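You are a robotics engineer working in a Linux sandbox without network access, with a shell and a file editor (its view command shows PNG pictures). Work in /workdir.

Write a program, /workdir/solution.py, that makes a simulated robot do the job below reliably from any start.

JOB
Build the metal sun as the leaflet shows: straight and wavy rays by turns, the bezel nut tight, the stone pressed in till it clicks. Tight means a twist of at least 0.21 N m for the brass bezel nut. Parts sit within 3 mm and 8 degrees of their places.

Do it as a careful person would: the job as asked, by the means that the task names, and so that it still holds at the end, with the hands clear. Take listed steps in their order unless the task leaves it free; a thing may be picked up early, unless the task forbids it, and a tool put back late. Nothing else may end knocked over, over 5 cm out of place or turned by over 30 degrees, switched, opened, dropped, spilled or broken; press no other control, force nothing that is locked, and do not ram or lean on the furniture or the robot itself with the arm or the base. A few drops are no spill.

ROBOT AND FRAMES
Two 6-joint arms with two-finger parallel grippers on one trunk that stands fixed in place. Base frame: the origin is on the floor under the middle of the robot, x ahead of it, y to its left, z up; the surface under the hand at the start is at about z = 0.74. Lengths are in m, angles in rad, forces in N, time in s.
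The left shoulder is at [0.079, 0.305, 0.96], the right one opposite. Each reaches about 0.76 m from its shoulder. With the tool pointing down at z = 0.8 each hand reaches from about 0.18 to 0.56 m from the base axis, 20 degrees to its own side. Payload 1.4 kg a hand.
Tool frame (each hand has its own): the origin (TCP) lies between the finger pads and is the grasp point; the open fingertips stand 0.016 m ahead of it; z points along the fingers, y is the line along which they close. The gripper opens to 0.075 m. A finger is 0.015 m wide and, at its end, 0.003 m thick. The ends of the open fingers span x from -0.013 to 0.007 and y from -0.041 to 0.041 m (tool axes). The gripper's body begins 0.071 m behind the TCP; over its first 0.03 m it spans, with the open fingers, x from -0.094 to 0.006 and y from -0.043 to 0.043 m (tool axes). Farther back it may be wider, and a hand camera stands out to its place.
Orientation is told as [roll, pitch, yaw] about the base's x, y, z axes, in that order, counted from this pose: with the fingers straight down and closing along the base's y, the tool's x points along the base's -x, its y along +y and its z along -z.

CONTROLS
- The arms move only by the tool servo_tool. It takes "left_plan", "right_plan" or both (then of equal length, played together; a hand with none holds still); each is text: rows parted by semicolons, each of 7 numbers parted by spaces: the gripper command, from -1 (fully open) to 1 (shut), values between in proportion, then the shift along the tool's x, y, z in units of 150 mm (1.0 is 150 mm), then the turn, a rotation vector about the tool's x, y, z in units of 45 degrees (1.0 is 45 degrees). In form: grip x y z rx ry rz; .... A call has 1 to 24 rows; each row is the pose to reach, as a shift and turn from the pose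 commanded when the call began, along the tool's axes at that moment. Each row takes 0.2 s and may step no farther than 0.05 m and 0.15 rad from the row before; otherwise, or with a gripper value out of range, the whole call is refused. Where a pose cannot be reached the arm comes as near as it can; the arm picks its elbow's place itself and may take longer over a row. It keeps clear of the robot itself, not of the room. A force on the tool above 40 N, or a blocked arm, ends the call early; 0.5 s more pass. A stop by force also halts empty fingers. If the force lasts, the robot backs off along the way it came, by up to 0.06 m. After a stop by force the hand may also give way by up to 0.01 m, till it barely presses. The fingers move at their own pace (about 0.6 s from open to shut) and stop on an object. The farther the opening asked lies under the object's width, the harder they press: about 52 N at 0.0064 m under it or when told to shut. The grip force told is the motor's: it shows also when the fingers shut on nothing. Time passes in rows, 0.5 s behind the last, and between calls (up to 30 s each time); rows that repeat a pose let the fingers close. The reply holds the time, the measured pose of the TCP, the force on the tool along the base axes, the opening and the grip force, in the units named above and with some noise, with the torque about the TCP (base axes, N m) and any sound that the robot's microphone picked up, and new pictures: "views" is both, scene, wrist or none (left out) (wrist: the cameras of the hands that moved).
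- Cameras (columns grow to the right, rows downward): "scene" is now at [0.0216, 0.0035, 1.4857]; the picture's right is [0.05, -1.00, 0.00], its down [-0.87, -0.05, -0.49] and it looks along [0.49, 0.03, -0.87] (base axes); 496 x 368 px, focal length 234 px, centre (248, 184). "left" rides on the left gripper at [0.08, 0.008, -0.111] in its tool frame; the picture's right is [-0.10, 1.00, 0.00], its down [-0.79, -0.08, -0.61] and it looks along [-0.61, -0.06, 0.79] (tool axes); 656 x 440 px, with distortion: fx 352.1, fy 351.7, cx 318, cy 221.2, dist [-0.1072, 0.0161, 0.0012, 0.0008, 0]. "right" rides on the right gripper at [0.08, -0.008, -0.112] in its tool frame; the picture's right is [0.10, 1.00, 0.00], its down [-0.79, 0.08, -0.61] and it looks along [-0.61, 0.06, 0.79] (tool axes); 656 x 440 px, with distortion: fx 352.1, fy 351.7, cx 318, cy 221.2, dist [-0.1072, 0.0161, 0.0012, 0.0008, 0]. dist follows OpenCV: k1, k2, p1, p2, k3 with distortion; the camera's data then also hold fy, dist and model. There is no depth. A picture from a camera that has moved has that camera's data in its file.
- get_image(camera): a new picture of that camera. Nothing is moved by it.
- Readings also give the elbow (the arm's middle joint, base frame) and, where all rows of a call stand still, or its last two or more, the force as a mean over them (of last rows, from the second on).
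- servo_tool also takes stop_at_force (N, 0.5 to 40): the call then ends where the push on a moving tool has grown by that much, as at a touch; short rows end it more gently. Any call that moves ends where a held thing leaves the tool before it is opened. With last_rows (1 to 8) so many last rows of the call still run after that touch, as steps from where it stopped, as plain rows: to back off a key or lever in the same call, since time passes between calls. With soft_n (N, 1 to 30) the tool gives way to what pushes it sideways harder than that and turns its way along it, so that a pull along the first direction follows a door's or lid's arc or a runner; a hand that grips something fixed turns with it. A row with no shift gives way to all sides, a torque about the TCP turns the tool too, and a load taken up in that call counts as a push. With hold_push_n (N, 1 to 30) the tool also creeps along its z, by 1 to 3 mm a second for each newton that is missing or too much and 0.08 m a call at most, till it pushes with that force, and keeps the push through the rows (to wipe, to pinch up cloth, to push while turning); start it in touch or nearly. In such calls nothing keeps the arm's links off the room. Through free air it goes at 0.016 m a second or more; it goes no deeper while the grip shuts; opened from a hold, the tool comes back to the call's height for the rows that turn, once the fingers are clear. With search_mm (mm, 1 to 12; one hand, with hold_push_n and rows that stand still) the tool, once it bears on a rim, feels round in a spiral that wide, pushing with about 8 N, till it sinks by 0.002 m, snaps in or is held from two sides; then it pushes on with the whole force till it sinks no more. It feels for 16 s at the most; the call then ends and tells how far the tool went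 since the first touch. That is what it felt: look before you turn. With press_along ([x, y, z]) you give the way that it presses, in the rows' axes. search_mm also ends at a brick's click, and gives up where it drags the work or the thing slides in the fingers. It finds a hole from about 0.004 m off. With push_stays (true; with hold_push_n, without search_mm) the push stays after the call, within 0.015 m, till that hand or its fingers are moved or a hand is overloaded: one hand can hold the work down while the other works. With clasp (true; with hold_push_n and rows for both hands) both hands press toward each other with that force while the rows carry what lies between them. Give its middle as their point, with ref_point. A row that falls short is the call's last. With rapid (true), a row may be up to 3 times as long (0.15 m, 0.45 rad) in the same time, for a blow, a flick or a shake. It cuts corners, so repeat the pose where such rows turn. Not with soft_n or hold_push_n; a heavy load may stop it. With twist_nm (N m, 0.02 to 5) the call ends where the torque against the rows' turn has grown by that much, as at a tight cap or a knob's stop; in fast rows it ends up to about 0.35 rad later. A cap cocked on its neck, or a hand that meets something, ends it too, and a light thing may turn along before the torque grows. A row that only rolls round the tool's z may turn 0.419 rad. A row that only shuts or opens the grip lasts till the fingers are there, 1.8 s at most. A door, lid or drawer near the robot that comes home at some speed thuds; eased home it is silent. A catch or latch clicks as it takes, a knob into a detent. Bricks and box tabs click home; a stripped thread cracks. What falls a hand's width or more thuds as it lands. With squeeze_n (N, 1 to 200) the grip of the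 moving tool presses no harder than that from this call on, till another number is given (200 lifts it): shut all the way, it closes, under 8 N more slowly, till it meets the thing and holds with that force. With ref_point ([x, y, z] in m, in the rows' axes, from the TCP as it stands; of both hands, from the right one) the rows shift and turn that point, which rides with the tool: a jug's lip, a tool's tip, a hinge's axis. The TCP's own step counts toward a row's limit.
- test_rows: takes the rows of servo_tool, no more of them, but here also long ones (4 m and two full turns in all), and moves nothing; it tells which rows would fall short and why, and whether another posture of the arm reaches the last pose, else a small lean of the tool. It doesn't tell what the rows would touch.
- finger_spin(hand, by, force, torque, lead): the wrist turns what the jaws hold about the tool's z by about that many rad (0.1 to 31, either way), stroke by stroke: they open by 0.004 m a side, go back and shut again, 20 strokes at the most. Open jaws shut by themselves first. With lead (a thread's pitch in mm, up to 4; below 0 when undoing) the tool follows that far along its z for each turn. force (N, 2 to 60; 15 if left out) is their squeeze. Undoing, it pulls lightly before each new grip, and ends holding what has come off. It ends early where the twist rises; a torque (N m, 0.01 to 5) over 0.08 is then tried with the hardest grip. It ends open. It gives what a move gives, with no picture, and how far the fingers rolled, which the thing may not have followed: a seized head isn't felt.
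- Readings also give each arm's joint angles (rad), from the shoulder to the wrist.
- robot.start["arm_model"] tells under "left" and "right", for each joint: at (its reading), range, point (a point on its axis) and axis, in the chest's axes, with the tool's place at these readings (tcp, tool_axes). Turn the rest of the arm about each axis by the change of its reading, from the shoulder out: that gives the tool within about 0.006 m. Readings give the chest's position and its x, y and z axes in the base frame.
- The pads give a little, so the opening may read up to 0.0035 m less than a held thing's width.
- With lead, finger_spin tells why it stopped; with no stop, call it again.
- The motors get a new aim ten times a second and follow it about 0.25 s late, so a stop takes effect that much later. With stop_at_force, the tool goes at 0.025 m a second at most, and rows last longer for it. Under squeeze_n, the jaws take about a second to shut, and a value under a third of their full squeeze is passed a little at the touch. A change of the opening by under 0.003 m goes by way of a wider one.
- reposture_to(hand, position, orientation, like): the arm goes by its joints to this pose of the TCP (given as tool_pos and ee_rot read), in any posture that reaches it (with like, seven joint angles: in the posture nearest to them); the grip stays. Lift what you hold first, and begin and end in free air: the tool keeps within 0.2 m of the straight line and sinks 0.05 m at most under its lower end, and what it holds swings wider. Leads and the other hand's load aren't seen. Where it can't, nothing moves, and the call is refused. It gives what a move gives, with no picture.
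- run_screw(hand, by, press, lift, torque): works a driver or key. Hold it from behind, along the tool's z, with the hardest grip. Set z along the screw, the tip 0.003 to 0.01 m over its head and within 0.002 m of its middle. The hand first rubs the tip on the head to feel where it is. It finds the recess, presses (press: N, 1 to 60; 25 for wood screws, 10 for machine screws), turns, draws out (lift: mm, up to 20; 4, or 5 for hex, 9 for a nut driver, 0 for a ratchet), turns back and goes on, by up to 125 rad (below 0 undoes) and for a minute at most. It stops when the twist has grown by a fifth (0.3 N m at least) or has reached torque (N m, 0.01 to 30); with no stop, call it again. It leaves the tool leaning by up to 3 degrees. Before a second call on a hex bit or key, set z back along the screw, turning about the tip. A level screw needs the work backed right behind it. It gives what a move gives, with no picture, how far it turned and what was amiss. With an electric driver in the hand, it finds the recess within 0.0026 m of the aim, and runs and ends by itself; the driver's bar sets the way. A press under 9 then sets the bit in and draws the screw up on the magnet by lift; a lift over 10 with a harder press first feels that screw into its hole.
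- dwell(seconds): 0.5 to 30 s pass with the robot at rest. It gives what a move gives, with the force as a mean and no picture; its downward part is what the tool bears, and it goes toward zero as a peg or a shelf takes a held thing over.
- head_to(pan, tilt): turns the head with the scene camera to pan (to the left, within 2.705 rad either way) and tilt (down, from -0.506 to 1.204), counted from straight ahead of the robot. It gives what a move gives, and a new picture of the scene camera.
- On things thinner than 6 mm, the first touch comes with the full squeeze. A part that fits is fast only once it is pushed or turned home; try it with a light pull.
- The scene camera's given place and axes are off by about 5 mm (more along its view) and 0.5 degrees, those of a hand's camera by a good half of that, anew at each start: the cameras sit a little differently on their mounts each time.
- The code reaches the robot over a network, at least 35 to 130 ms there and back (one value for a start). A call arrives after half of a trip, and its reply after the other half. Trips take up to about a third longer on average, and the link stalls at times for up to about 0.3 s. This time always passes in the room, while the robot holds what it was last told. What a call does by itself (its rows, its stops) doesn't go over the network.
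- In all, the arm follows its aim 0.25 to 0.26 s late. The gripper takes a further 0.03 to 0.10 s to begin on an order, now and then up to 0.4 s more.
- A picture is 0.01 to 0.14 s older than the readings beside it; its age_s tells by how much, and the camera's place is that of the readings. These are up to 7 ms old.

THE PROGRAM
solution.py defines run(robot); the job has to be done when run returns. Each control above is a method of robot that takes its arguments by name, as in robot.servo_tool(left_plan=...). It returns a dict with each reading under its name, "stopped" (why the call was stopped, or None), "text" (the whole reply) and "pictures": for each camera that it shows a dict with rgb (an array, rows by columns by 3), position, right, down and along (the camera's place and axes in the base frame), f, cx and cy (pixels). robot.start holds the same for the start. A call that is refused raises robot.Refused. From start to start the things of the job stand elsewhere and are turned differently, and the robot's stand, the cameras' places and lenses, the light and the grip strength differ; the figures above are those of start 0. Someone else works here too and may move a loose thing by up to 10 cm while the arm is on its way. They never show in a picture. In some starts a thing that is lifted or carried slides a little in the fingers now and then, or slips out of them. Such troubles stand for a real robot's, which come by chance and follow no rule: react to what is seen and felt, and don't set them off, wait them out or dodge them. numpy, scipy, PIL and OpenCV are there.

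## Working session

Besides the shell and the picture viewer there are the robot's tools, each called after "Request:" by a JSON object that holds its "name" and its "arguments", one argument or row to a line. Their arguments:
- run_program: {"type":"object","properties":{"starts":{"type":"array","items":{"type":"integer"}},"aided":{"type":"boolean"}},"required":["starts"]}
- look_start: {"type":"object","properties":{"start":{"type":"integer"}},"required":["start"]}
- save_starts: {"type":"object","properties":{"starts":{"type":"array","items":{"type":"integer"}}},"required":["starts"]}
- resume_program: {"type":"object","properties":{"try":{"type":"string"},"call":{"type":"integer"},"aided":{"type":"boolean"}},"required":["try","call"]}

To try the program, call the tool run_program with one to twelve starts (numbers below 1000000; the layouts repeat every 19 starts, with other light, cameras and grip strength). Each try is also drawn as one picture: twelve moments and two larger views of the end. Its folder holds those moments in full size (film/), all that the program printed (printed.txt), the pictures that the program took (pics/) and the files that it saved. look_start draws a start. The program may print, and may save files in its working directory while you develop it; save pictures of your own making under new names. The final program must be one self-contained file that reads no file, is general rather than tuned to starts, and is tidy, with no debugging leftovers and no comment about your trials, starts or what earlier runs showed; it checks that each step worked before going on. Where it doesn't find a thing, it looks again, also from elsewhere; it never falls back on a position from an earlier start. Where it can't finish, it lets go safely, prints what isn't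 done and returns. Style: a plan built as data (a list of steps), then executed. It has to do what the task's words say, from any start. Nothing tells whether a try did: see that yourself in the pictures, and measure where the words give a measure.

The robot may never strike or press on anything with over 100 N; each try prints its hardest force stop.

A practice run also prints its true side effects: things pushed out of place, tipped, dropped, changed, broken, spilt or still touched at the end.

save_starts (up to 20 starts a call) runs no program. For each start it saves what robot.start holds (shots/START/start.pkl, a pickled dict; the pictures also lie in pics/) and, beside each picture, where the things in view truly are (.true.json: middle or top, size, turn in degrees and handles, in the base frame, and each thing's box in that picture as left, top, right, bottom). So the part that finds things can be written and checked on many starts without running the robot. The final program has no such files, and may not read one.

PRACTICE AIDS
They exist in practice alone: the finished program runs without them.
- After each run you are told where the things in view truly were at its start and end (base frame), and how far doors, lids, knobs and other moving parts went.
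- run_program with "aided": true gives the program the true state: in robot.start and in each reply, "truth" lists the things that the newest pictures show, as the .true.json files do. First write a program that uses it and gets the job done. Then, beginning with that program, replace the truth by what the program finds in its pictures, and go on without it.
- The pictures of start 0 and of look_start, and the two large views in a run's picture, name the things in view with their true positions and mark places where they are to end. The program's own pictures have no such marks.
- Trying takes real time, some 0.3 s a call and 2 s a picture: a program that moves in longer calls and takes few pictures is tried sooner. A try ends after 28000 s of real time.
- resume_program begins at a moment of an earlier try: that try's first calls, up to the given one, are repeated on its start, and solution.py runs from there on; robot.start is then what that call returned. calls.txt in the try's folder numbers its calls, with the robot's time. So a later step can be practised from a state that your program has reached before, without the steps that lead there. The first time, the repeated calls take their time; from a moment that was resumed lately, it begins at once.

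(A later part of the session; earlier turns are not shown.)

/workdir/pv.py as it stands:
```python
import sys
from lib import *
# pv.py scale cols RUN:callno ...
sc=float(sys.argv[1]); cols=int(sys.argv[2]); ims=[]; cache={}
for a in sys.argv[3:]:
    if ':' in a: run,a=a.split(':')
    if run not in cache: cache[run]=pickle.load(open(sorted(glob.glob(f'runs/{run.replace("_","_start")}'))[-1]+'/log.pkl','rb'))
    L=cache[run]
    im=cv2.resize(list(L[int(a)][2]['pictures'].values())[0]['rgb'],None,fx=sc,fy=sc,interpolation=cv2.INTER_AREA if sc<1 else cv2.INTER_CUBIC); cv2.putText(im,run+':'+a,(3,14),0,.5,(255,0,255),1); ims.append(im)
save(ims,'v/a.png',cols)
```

```bash
cd /workdir; r=$(ls -d runs/*_start3 | tail -1); echo $r; grep -v -E '^(descend|sits [sw])' $r/dbg.txt | cut -c1-330 | grep -v -E '^(right_|chest|head pan)' | tail -62
```

```text
runs/014_start3
# pic 8
measure r nut [ 406.9 -162.5  740.6   -0.    -0.     0. ] 0.75 0
take r nut 0  0.0308
# pic 18
measure r nut [408.6 -63.6 741.2   0.    0.   -0. ] 0.83 0
# pic 22
measure l nut [408.5 -61.3 739.6   0.1  -0.1   0. ] 0.85 1
take l nut 0  0.031
# pic 29
held nut [ 0.5  0.7 -1.5  0.4 -0.4  0. ] 0.81 230
sun [ 2.   2.9  0.1  0.1 -0.2  0.4] 0.91 3888
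MISS [  -4.8   -0.8   15.    -0.8    0.6 -144.4]
# pic 35
held nut [ 0.3  0.3 -0.5  0.4 -0.2  0. ] 0.76 248
sun [-0.8 -2.  -0.4  0.2 -0.  -0.3] 0.92 3938
MISS [  -0.1    1.1   11.5   -0.3   -0.9 -144.1]
# pic 37
held nut [ 0.3  0.2 -0.3  0.1 -0.2 -0. ] 0.85 298
sun [ 0.4  0.5  0.3  0.1 -0.1  0. ] 0.91 3946
MISS [  -1.2   -0.8   10.7   -0.6   -0.1 -144.3]
# pic 40
held nut [ 0.2  0.2 -0.4  0.2 -0.2  0. ] 0.79 269
sun [-0.1  0.1 -0.3  0.   0.   0. ] 0.91 3914
MISS [  -0.    -0.6   11.5   -0.2   -0.3 -144.2]
state 40
sunk 0.011515861707318359 0.003542832377467442 [-0.2, 1.0, 0.3]
sunk 0.011515861707318359 0.007704319149290595 [1.0, 0.4, 2.2]
sunk 0.011515861707318359 0.007704319149290595 [0.9, 0.6, 3.5]
# pic 44
state 44 [([0.416, 0.173, 0.776], 27.0, 0)]
# 45 finger_spin None {'fingers rolled': 0.628, 'strokes': 2}
[   3.9    4.9   28.5 -160.2  -74.2   -2.5] 937.1 [0.1, -0.5, 1.9] 0.0745
# pic 46
[([0.418, 0.174, 0.776], 27.0, 0)] [([0.418, 0.174, 0.754], 66.0, 0)]
# 47 finger_spin None {'fingers rolled': 0.401, 'strokes': 3}
[   6.7   -0.3   34.  -152.9  -90.2   -3.4] 1011.5 [0.5, 0.7, 0.3] 0.0751
# pic 48
[([0.42, 0.172, 0.776], 27.0, 0)] [([0.42, 0.172, 0.754], 66.0, 0)]
# 49 finger_spin None {'fingers rolled': 0.89, 'strokes': 3}
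[   6.6   -0.6   31.1 -154.8  -89.2   -2.8] 1083.2 [-0.5, -0.3, 0.4] 0.0747
# pic 50
[([0.421, 0.173, 0.776], 27.0, 0)] [([0.421, 0.173, 0.754], 66.0, 0)]
# 51 finger_spin None {'fingers rolled': 0.052, 'strokes': 3}
[   6.5   -3.4   28.7 -166.   -63.5   -2.8] 1152.1 [1.0, -0.2, 1.6] 0.0745
# pic 52
[([0.422, 0.171, 0.776], 27.0, 0)] [([0.422, 0.171, 0.754], 66.0, 0)]
# 53 finger_spin None {'fingers rolled': 0.471, 'strokes': 3}
[   0.7   -0.1   29.3 -163.2  -61.4   -1.2] 1223.9 [-0.6, 0.5, 2.9] 0.0743
# pic 54
[([0.423, 0.17, 0.776], 27.0, 0)] [([0.423, 0.17, 0.754], 66.0, 0)]
clock: 1223.9
left_tool_pos: [0.416, 0.1674, 0.7712]
left_ee_rot: [-0.075, 0.047, -2.545]
left_force: [-0.6, 0.5, 2.9]
left_mean force: [-1.48, 1.48, 3.78]
left_moment: [-0.05, 0.02, -0.03]
left_gripper_width: 0.0743
left_gripper_force: 0.0
left_joint angles: [0.494, 0.632, 0.0, 1.89, 0.665, 1.648, -2.047]
left_elbow: [0.2149, 0.2169, 1.173]
fingers rolled: 0.471
strokes: 3
```

```bash
cd /workdir && python - <<'E'
import pickle
L=pickle.load(open('runs/014_start3/log.pkl','rb'))
for i in (43,45,47,49,51): 
    r=L[i][2]; print(i,r['clock'],r['left_joint angles'],r['left_tool_pos'],r['left_ee_rot'],r['left_moment'])
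print([l for l in L[45][2]['text'].split('\n') if not l.startswith(('right','chest','head','left_'))])
E
grep -E 'sits p' runs/014_start3/dbg.txt; ls runs/014_start3/pics | tail -12 | tr '\n' ' '; python pv.py 0.9 2 014_3:40 44 46 54
```

```text
43 876.6 [0.466, 0.656, 0.0, 1.758, 0.719, 1.585, -1.232] [0.4159, 0.17, 0.7865] [0.014, 0.011, -1.698] [-0.09, 0.34, -0.03]
45 937.1 [0.475, 0.63, 0.0, 1.895, 0.628, 1.628, -1.92] [0.4199, 0.1721, 0.7706] [-0.03, 0.051, -2.396] [0.1, 0.03, 0.02]
47 1011.5 [0.487, 0.644, 0.0, 1.841, 0.654, 1.621, -1.71] [0.422, 0.1674, 0.7755] [-0.005, 0.05, -2.198] [0.06, 0.04, 0.05]
49 1083.2 [0.48, 0.639, 0.0, 1.861, 0.628, 1.604, -1.738] [0.422, 0.1667, 0.7725] [0.007, 0.035, -2.216] [0.02, 0.05, 0.05]
51 1152.1 [0.482, 0.614, 0.0, 1.92, 0.599, 1.616, -2.051] [0.4213, 0.1634, 0.7705] [-0.014, 0.043, -2.535] [0.0, 0.03, 0.0]
['clock: 937.1', 'fingers rolled: 0.628', 'strokes: 2']
sits plate [ 0.   0.  -0.6  0.5 -1.1  0. ] 0.6
467_left.json 467_left.png 470_left.json 470_left.png 473_left.json 473_left.png 476_left.json 476_left.png 479_left.json 479_left.png 482_left.json 482_left.png 
```

View /workdir/v/a.png

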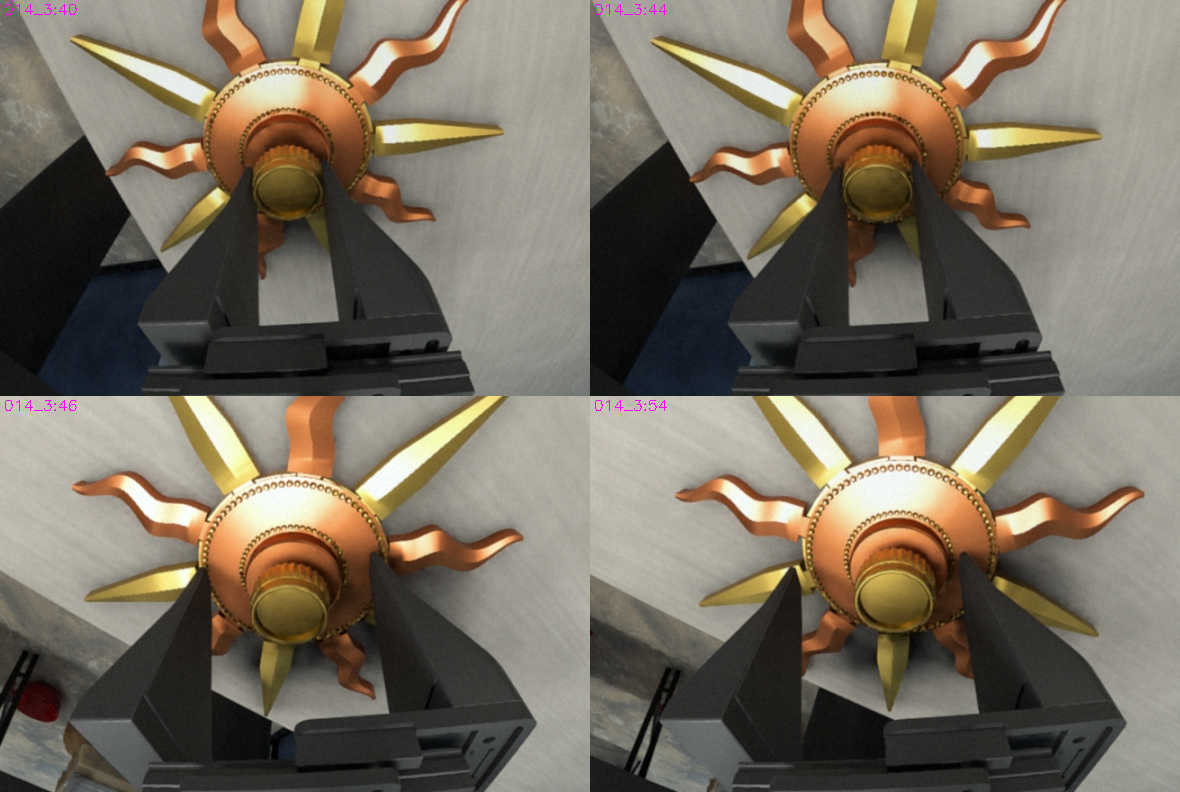

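```bash
cd /workdir && ls && wc -l src/*.py
```

```text
__pycache__
build.sh
dbg.py
devlib.py
e1.py
e2.py
e3.py
e4.py
e5.py
f1.py
f2.py
f3.py
f4.py
f5.py
f6.py
f7.py
f8.py
f9.py
fit0.py
hubfits.pkl
kin.py
lg.sh
lib.py
mksnap.py
mont.py
obs006.pkl
pics
pv.py
replay.py
runs
shapefit.py
shots
solution.py
src
start0
straight_obs.pkl
sub.py
t1.py
t2.py
t3.py
t4.py
t4b.py
t5.py
ta.py
truth.py
truth_all.txt
v
vis0.py
wavy_obs.pkl
x1.py
x2.py
x3.py
x4.py
x5.py
  165 src/a_geom.py
  127 src/b_shapes.py
  169 src/c_vision.py
   84 src/d_calib.py
  157 src/e_hand.py
   60 src/f_see.py
   81 src/g_table.py
  211 src/h_route.py
  336 src/i_work.py
   25 src/z_plan.py
 1415 total
```

```bash
cd /workdir && cat src/a_geom.py src/b_shapes.py src/e_hand.py
```

```text
"""Builds the metal sun: ten rays into the hub, face plate, bezel nut and centre stone.

The head camera finds the parts roughly; the hand cameras measure them by fitting edge models.
These fits also calibrate the arms as the work goes on. The hub is first set where one arm
reaches all round it, and parts that this arm can't take are handed on over the table.
"""
import copy
import itertools
from dataclasses import dataclass

import cv2
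import numpy as np
from scipy import ndimage
from scipy.spatial import cKDTree
from scipy.spatial.transform import Rotation

MM = 1e-3
DEG = np.pi / 180
TABLE_Z = 0.74
SIDES = {"left": 1, "right": -1}
DOWN = np.diag([-1.0, 1.0, -1.0])


class Failure(Exception):
    """A step could not be done."""


# ---------------------------------------------------------------- poses (4 x 4 matrices)

def pose(xyz=(0, 0, 0), turn=(0, 0, 0)):
    """A pose from a position and a rotation vector or matrix."""
    m = np.eye(4)
    m[:3, :3] = turn if np.ndim(turn) == 2 else cv2.Rodrigues(np.array(turn, float))[0]
    m[:3, 3] = xyz
    return m


def shift(x=0.0, y=0.0, z=0.0):
    return pose((x, y, z))


def spin(angle):
    return pose(turn=(0, 0, angle))


def on_table(xy, yaw=0.0, height=0.0):
    return pose((xy[0], xy[1], TABLE_Z + height), (0, 0, yaw))


def many_on_table(x, y, yaw):
    """Poses on the table for arrays that broadcast together."""
    x, y, yaw = np.broadcast_arrays(x, y, yaw)
    m = np.tile(shift(z=TABLE_Z), x.shape + (1, 1))
    m[..., 0, :] = np.stack([np.cos(yaw), -np.sin(yaw), 0 * x, x], -1)
    m[..., 1, :] = np.stack([np.sin(yaw), np.cos(yaw), 0 * x, y], -1)
    return m


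def pointing(yaw=0.0, lean=0.0):
    """Tool axes with the fingers down, the camera looking along yaw, the tips leaning that way."""
    return spin(yaw) @ pose(turn=(0, -lean, 0)) @ pose(turn=DOWN)


def inv(m):
    return pose(-m[:3, :3].T @ m[:3, 3], m[:3, :3].T)


def carry(m, points):
    """Points moved by a pose, or by each of many poses."""
    if m.ndim == 2:
        return np.asarray(points) @ m[:3, :3].T + m[:3, 3]
    return np.asarray(points) @ np.swapaxes(m[..., :3, :3], -1, -2) + m[..., None, :3, 3]


def as_vector(m):
    return np.r_[m[:3, 3], Rotation.from_matrix(m[:3, :3]).as_rotvec()]


def as_pose(v):
    return pose(v[:3], v[3:])


def yaw_of(m):
    return np.arctan2(m[1, 0], m[0, 0])


def wrap(angle, period=2 * np.pi):
    return (angle + period / 2) % period - period / 2


def heading(angle):
    return np.array([np.cos(angle), np.sin(angle)])


def bearing(step):
    return np.arctan2(step[..., 1], step[..., 0])


def levelled(m):
    """The pose with its tilt taken out."""
    return pose(m[:3, 3], (0, 0, yaw_of(m)))


def norm(v):
    return np.linalg.norm(v, axis=-1)


# ---------------------------------------------------------------- arm kinematics

class Arm:
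    """Forward and closed-form inverse kinematics from the robot's own arm model."""
    JOINTS = [0, 1, 3, 4, 5, 6]
    SQUARE = np.array([0, 0, np.pi / 2, 0, np.pi / 2, 0])

    def __init__(self, model, chest):
        self.at = np.array(model["at"])[self.JOINTS]
        self.limits = np.array(model["range"])[self.JOINTS]
        self.points = np.array(model["point"])[self.JOINTS] + chest
        self.axes = np.array(model["axis"])[self.JOINTS]
        self.axes /= norm(self.axes)[:, None]
        tool_axes = Rotation.from_matrix(np.transpose(model["tool_axes"])).as_matrix()
        self.tool = pose(np.add(model["tcp"], chest), tool_axes)
        self.tool, self.points, self.axes = self.chain(self.SQUARE)
        self.at = self.SQUARE
        self.base = self.points[0, :2]
        self.wrist = carry(inv(self.tool), [*self.points[4, :2], self.points[5, 2]])

    def chain(self, q):
        """The tool's pose, and a point and the axis of each joint."""
        m, points, axes = np.eye(4), [], []
        for point, axis, angle in zip(self.points, self.axes, q - self.at):
            points.append(carry(m, point))
            axes.append(m[:3, :3] @ axis)
            turn = cv2.Rodrigues(axis * angle)[0]
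            m = m @ pose(point - turn @ point, turn)
        return m @ self.tool, np.array(points), np.array(axes)

    def forward(self, q):
        return self.chain(q)[0]

    def inverse(self, tools, offset=0):
        """Joint angles for one or many tool poses, and the least room left to a limit (rad)."""
        tools = np.asarray(tools)
        shoulder, elbow, bend_point, swing_point = self.points[1:5, ::2]
        upper, fore = norm(elbow - shoulder), norm(bend_point - elbow)
        rise = np.arctan2(*(bend_point - elbow)[::-1])
        w = tools[..., :3, :3] @ self.wrist + tools[..., :3, 3]
        flat = w[..., :2] - self.base
        azimuth = np.arctan2(flat[..., 1], flat[..., 0])
        c, s = np.cos(azimuth)[..., None], np.sin(azimuth)[..., None]
        out = c * tools[..., 0, :3] + s * tools[..., 1, :3]
        side = c * tools[..., 1, :3] - s * tools[..., 0, :3]
        swing = np.arcsin(np.clip(side[..., 2], -1, 1))
        pitch = np.arctan2(-tools[..., 2, 2], out[..., 2])
        roll = np.arctan2(side[..., 0], side[..., 1])
        link = swing_point[0] - bend_point[0]
        r = norm(flat) + self.base[0] - shoulder[0] - link * np.cos(pitch)
        z = w[..., 2] - shoulder[1] + link * np.sin(pitch)
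        stretch = (r * r + z * z - upper ** 2 - fore ** 2) / (2 * upper * fore)
        bend = np.arccos(np.clip(stretch, -1, 1))
        lift = np.pi / 2 - np.arctan2(z, r) - np.arctan2(fore * np.sin(bend), upper + fore * np.cos(bend))
        q = np.stack([azimuth * self.axes[0, 2], lift, bend + rise, pitch - lift - bend - rise + np.pi / 2,
                      np.pi / 2 + swing * self.axes[4, 2], roll * self.axes[5, 0]], -1) - offset
        room = np.minimum(q - self.limits[:, 0], self.limits[:, 1] - q).min(-1)
        return q, np.minimum(room, 2.5 * (0.995 - stretch))


# ---------------------------------------------------------------- models of the parts (faces in mm)

class Shape:
    """A mesh, with sample points along its edges."""

    def __init__(self, faces, gap=1.2 * MM):
        corners = np.concatenate([np.array(f, float) for f in faces])
        _, first, index = np.unique(corners.round(4) + 0.0, axis=0, return_index=True, return_inverse=True)
        self.corners = v = corners[first] * MM
        triangles, normals = [], {}
        for ids in np.split(index.ravel(), np.cumsum([len(f) for f in faces])[:-1]):
            ids = list(dict.fromkeys(ids))
            normal = np.cross(v[ids], np.roll(v[ids], -1, 0)).sum(0)
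            if len(ids) < 3 or norm(normal) < 1e-10:
                continue
            triangles += [(ids[0], a, b) for a, b in zip(ids[1:], ids[2:])]
            for a, b in zip(ids, ids[1:] + ids[:1]):
                normals.setdefault((min(a, b), max(a, b)), []).append(normal / norm(normal))
        samples = []
        for (a, b), pair in normals.items():
            if len(pair) == 2 and pair[0] @ pair[1] < 0.9999:
                along = v[b] - v[a]
                count = max(1, round(norm(along) / gap))
                samples += [(v[a] + along * (i + 0.5) / count, along / norm(along), *pair) for i in range(count)]
        self.points, self.tangents, self.left, self.right = np.array(samples).transpose(1, 0, 2)
        self.crease = (self.left * self.right).sum(1) < 0.85
        self.triangles = v[np.array(triangles)]

    @staticmethod
    def joined(members):
        """One shape out of (shape, pose) pairs."""
        whole = copy.copy(members[0][0])
        for name in "corners", "points", "triangles":
            setattr(whole, name, np.concatenate([carry(m, getattr(shape, name)) for shape, m in members]))
        for name in "tangents", "left", "right":
            setattr(whole, name, np.concatenate([getattr(shape, name) @ m[:3, :3].T for shape, m in members]))
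        whole.crease = np.concatenate([shape.crease for shape, _ in members])
        return whole

    def hides(self, eye, points):
        """Which of the points lie behind the mesh as seen from the eye."""
        a, b, c = (self.triangles - eye).transpose(1, 0, 2)
        volume = (a * np.cross(b, c)).sum(1)
        front = volume < -1e-14
        a, b, c, volume = a[front], b[front], c[front], volume[front, None]
        u, v, w = ((points - eye) @ (np.cross(p, q) / volume).T for p, q in ((b, c), (c, a), (a, b)))
        return ((u > 0) & (v > 0) & (w > 0) & (u + v + w > 1.002)).any(1)

    def edges_seen(self, eye):
        """Indices of the samples on outlines and creases that show from the eye."""
        left, right = (((eye - self.points) * n).sum(1) > 0 for n in (self.left, self.right))
        k = np.flatnonzero((left != right) | (self.crease & left))
        return k[~self.hides(eye, self.points[k])]


def loft(rings):
    sides = [[a[i - 1], a[i], b[i], b[i - 1]] for a, b in zip(rings, rings[1:]) for i in range(len(a))]
    return sides + [list(rings[0])[::-1], list(rings[-1])]


def turned(profile, count=40):
    t = np.arange(count) * 2 * np.pi / count
    return loft([np.c_[r * np.cos(t), r * np.sin(t), np.full(count, z)] for r, z in profile])


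def hub_faces(radius=46, top=7.7, floor=2, inner=30.9, wide=6.95, narrow=5.0, chamfer=0.8, stud=3.9, tip=28.7):
    def point(k, y, z, x=None):
        return carry(spin(k * np.pi / 5), [x or np.sqrt(radius ** 2 - y ** 2), y, z])

    faces, middle = [], []
    for k in range(10):
        rings = [[point(k, -narrow - e, z), point(k, -wide - e, z, inner - e),
                  point(k, wide + e, z, inner - e), point(k, narrow + e, z)]
                 for e, z in ((0, floor), (0, top - chamfer), (chamfer, top))]
        faces += [[a[i], a[i + 1], b[i + 1], b[i]] for a, b in zip(rings, rings[1:]) for i in range(3)]
        faces.append([point(k, 0, floor)] + rings[0][::-1])
        faces.append([point(k + 0.5, 0, top), point(k + 1, -narrow - chamfer, top),
                      point(k + 1, -wide - chamfer, top, inner - chamfer), *rings[2][2:]])
        middle += rings[2][1:3]
        for s, j in ((1, k), (-1, k + 1)):
            y = s * narrow
            faces.append([point(k + 0.5, 0, 0), point(k + 0.5, 0, top), point(j, y + s * chamfer, top),
                          point(j, y, top - chamfer), point(j, y, floor), point(j, y, 0)][::s])
            faces.append([point(j, y, 0), point(j, y, floor), point(j, 0, floor), point(j, 0, 0)][::s])
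            faces.append([(0, 0, 0), point(j, 0, 0), point(j, y, 0), point(k + 0.5, 0, 0)][::-s])
    return faces + [middle] + turned([(stud, top), (stud, tip - 1), (stud - 1, tip)], 16)


def ray_faces(spine):
    """A ray along x; the origin lies under its shoulder, and its dovetail tab behind that."""
    length, rings = spine[-1][0], []
    for x, y in spine:
        half = np.interp(x, [22, length], [9, 1.28])
        ridge = np.interp(x, [3, 8, 22, length], [7.5, 10.5, 10.5, 8.3])
        rings.append([(x, y + half, 0), (x, y + half, 7.5), (x, y, ridge), (x, y - half, 7.5), (x, y - half, 0)])
    tab = [[(x, y, 2.4), (x, y, 7.6), (x, -y, 7.6), (x, -y, 2.4)] for x, y in ((-15.25, 6.6), (0, 4.7))]
    return loft(tab)[:-1] + loft(rings)


def finger_faces():
    """The finger on the +y side with the jaws shut, in the tool frame."""
    sections = (16, 6, -5.4, 0, 3.1), (-9.7, 5.5, -30.8, 1.4, 8.1), (-58, 3, -65.7, 2.3, 31.2)
    return loft([[(front, y0, z), (back, y0, z), (back, y1, z), (front, y1, z)]
                 for z, front, back, y0, y1 in sections])


def jaws(opening):
    finger = [np.array(f) + [0, opening / 2 / MM, 0] for f in finger_faces()]
    return Shape(finger + [(f * [1, -1, 1])[::-1] for f in finger])


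WAVE = [(0, 0), (3, 0), (8, 0), (12, 0.68), (16, 2.27), (19, 3.29), (22, 3.53), (25, 2.51), (29, -0.3),
        (33, -2.96), (36, -4.28), (39, -4.78), (42, -4.32), (46, -2.36), (51, 1.18), (55, 3.56), (58, 4.55),
        (61.6, 4.45)]
SHAPES = {
    "hub": Shape(hub_faces()),
    "straight": Shape(ray_faces([(0, 0), (3, 0), (8, 0), (22, 0), (71.7, 0)])),
    "wavy": Shape(ray_faces(WAVE)),
    "plate": Shape(turned([(45, 0), (45, 1.5), (21.1, 4), (21.1, 13), (4.2, 13), (4.2, 0)], 48)[:-1]),
    "nut": Shape(turned([(15.8, 0), (15.8, 10.5), (14.8, 10.5), (14.8, 16.2), (13.05, 16.2), (13.05, 12.3)])),
    "stone": Shape(turned([(13, 0), (13, 9.5), (10.4, 11.8), (6, 14.4), (0.5, 15)])),
}
RAYS = ("straight", "wavy")
NAMES = {"hub": "hub", "straight": "straight ray", "wavy": "wavy ray", "plate": "face plate", "nut": "bezel nut",
         "stone": "stone"}


# ---------------------------------------------------------------- hands

class Hand:
    """One arm with its gripper and camera. Poses given to it are true poses, not readings."""
    MOUNTS = {"left": pose((0.0803, 0.0077, -0.1113), (-0.496, -0.547, 1.602)),
              "right": pose((0.0803, -0.0077, -0.1113), (-0.534, -0.484, 1.4155))}
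    FULL_OPENING = 0.075
    FRICTION = np.array([4, 14, 8, 12, 10, 7]) * 1e-3   # by how much each joint trails its aim

    def __init__(self, robot, side, calibration):
        self.robot, self.side, self.calibration = robot, side, calibration
        self.arm = Arm(robot.start["arm_model"][side], robot.start["chest position"])
        self.mount, self.mount_fits = self.MOUNTS[side], []
        self.take(robot.start)
        self.aim = self.q                         # the joint angles last commanded
        self.opening = self.FULL_OPENING          # the opening last commanded
        self.part = self.held = None              # what it holds, and that thing's pose in the tool frame
        self.sag = np.zeros(6)                    # by how much the joints fell short in the last descents

    def take(self, reply):
        self.reply = reply
        self.q = np.array(reply[self.side + "_joint angles"])[Arm.JOINTS]
        self.width = reply[self.side + "_gripper_width"]
        return reply

    @property
    def tool(self):
        return self.calibration.tool(self, self.q)

    def room(self, tools):
        """Roughly how far (rad) the joints stay from their limits at these poses."""
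        return self.arm.inverse(tools, self.calibration.state[self.calibration.slots[self.side]][:6])[1]

    def joints_for(self, tool):
        """The joint readings at which the tool truly has this pose."""
        reading = tool
        for _ in range(4):
            q = self.arm.inverse(reading)[0]
            reading = self.arm.forward(q) @ inv(self.calibration.tool(self, q)) @ tool
        q, room = self.arm.inverse(reading)
        if room < 0:
            raise Failure("a pose is out of the %s arm's reach" % self.side)
        return q

    def play(self, aims, **options):
        """Send aims (joint angles) as rows; a stop ends them."""
        grip = 1 - 2 * self.opening / self.FULL_OPENING
        for start in range(0, len(aims), 24):
            origin, part = inv(self.arm.forward(self.aim)), aims[start:start + 24]
            rows = [as_vector(origin @ self.arm.forward(aim)) / ([0.15] * 3 + [np.pi / 4] * 3) for aim in part]
            plan = "; ".join(" ".join("%.6f" % v for v in (grip, *row)) for row in rows)
            self.take(self.robot.servo_tool(**{self.side + "_plan": plan}, **options))
            self.aim = part[-1]
            if self.reply["stopped"]:
                self.aim = self.q
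                break
        return self.reply

    def follow(self, path, **options):
        """Lead the joints along a path, each pushed on by what its friction holds it back."""
        aims, last = [self.aim], self.q
        for q in path:
            lead = np.where(np.abs(q - last) > 1e-3, np.sign(q - last) * self.FRICTION, aims[-1] - last)
            aim = q + np.clip(lead, -self.FRICTION, self.FRICTION)
            aims.append(aim if self.arm.inverse(self.arm.forward(aim))[1] > -0.02 else q)
            last = q
        self.run(aims[1:] + aims[-1:], **options)

    def run(self, aims, **options):
        """Play aims, with rows put in where a step would be too long; a stop is a failure."""
        rows = [self.aim]
        for aim in aims:
            step = as_vector(inv(self.arm.forward(rows[-1])) @ self.arm.forward(aim))
            rows += list(np.linspace(rows[-1], aim, int(max(norm(step[:3]) / 0.046, norm(step[3:]) / 0.14)) + 2)[1:])
        if self.play(rows[1:], **options)["stopped"]:
            raise Failure("the %s arm was stopped: %s" % (self.side, self.reply["stopped"]))

    def line(self, first, last, step, bow=0.0):
        """Joint angles from first to last: the joints turn the tool, which keeps to a straight or bowed line."""
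        start, end = (self.arm.forward(q)[:3, 3] for q in (first, last))
        aside = bow * np.r_[heading(bearing(end - start) + np.pi / 2), 0]
        count, path = int(max((norm(end - start) + 2 * abs(bow)) / step, np.abs(last - first).max() / 0.11)) + 1, []
        for t in np.arange(1, count + 1) / count:
            swept = self.arm.forward(first + t * (last - first))
            wanted = pose(start + t * (end - start) + aside * np.sin(np.pi * t), swept[:3, :3])
            q, room = self.arm.inverse(np.linspace(wanted, swept, 9))
            path.append(q[np.argmax(np.r_[room[:-1] > 0, True])])
        return path

    def move(self, *tools, step=0.036):
        """Go through these poses, to within a few millimetres."""
        path = [self.q]
        for tool in tools:
            path += self.line(path[-1], self.joints_for(tool), step)
        self.follow(path[1:])

    def way_to(self, tool, height, bow=0.0):
        """The joints' path to a pose, with the fingertips at least this high on the way."""
        start, end = (shift(z=max(TABLE_Z + height - carry(m, [0, 0, 0.016])[2], 0)) @ m for m in (self.tool, tool))
        path = [self.q]
        if start[2, 3] > self.tool[2, 3] + 0.004 and self.room(start) > 0.02:
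            path += self.line(path[-1], self.joints_for(start), 0.02)
        path += self.line(path[-1], self.joints_for(end), 0.036, bow)
        if end[2, 3] > tool[2, 3]:
            path += self.line(path[-1], self.joints_for(tool), 0.02)
        return path[1:]

    def travel(self, tool, height=0.05):
        self.follow(self.way_to(tool, height))

    def park(self):
        """Fold the arm away, out of the head camera's view of the table."""
        rest = on_table(self.arm.base, 50 * DEG * SIDES[self.side], 0.21) @ shift(0.17) @ pointing()
        if norm(self.tool[:3, 3] - rest[:3, 3]) > 0.04:
            self.travel(rest, 0.07)

    def descend(self, tool, drop=0.012, within=1.0 * MM, tries=5):
        """Come down on a pose from above, every joint from a known side, till the readings agree with it."""
        goal, above = self.joints_for(tool), self.joints_for(shift(z=drop) @ tool)
        way = np.where(goal - above < -np.array([1, 0, 0, 0, 1, 1]), -1, 1)
        run_up = way * np.maximum(way * (goal - above), 0.008)
        for _ in range(tries):
            back = [q + self.sag - 1.5 * way * self.FRICTION for q in self.line(self.q, goal - run_up, 0.025)]
            down = [goal + self.sag + way * self.FRICTION - run_up * t for t in (1, 0.75, 0.5, 0.3, 0.12, 0, 0)]
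            self.run(back + back[-1:] + down)
            short = goal - self.q
            self.sag = np.clip(self.sag + 0.8 * short - 0.55 * np.clip(short, -0.005, 0.005), -0.05, 0.05)
            miss = as_vector(inv(shift(*tool[:3, 3])) @ self.tool @ inv(pose(turn=tool[:3, :3])))
            self.note("descend", mmdeg(miss), (self.sag * 1e3).round(0))
            if max(norm(miss[:2]), 0.5 * abs(miss[2]), 0.03 * norm(miss[3:])) < within:
                return

    def sink(self, depth, rate=2 * MM, **options):
        """Carry a descent on, straight down."""
        change = self.joints_for(shift(z=-depth) @ self.tool) - self.q
        count = int(abs(depth) / rate) + 1
        return self.play([self.aim + change * min(i / count, 1) for i in range(1, count + 2)], **options)

    def grip(self, opening, **options):
        self.opening, self.sag = opening, np.zeros(6)
        return self.play([self.aim] * 3, **options)

    def look(self):
        """A picture from this hand's camera, with the fingers left out of it."""
        picture = Picture(self.robot.get_image(camera=self.side)["pictures"][self.side])
        fingers = jaws(self.width)
        if self.width > 0.07 and len(self.mount_fits) < 7:
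            nominal, spread = self.MOUNTS[self.side], [3 * MM] * 3 + [0.004] * 3
            fit = max((picture.fit(fingers, inv(nominal) @ shift(x), spread, (14, 10, 8, 6, 4, 3, 2, 1.5, 1.2))
                       for x in (-3 * MM, 0, 3 * MM)), key=lambda f: f.score)
            self.mount_fits.append(as_vector(inv(fit.pose) @ inv(nominal)))
            self.mount = as_pose(np.median(self.mount_fits, axis=0)) @ nominal
        picture.camera = self.tool @ self.mount
        picture.hide(fingers, inv(self.mount))
        return picture
```

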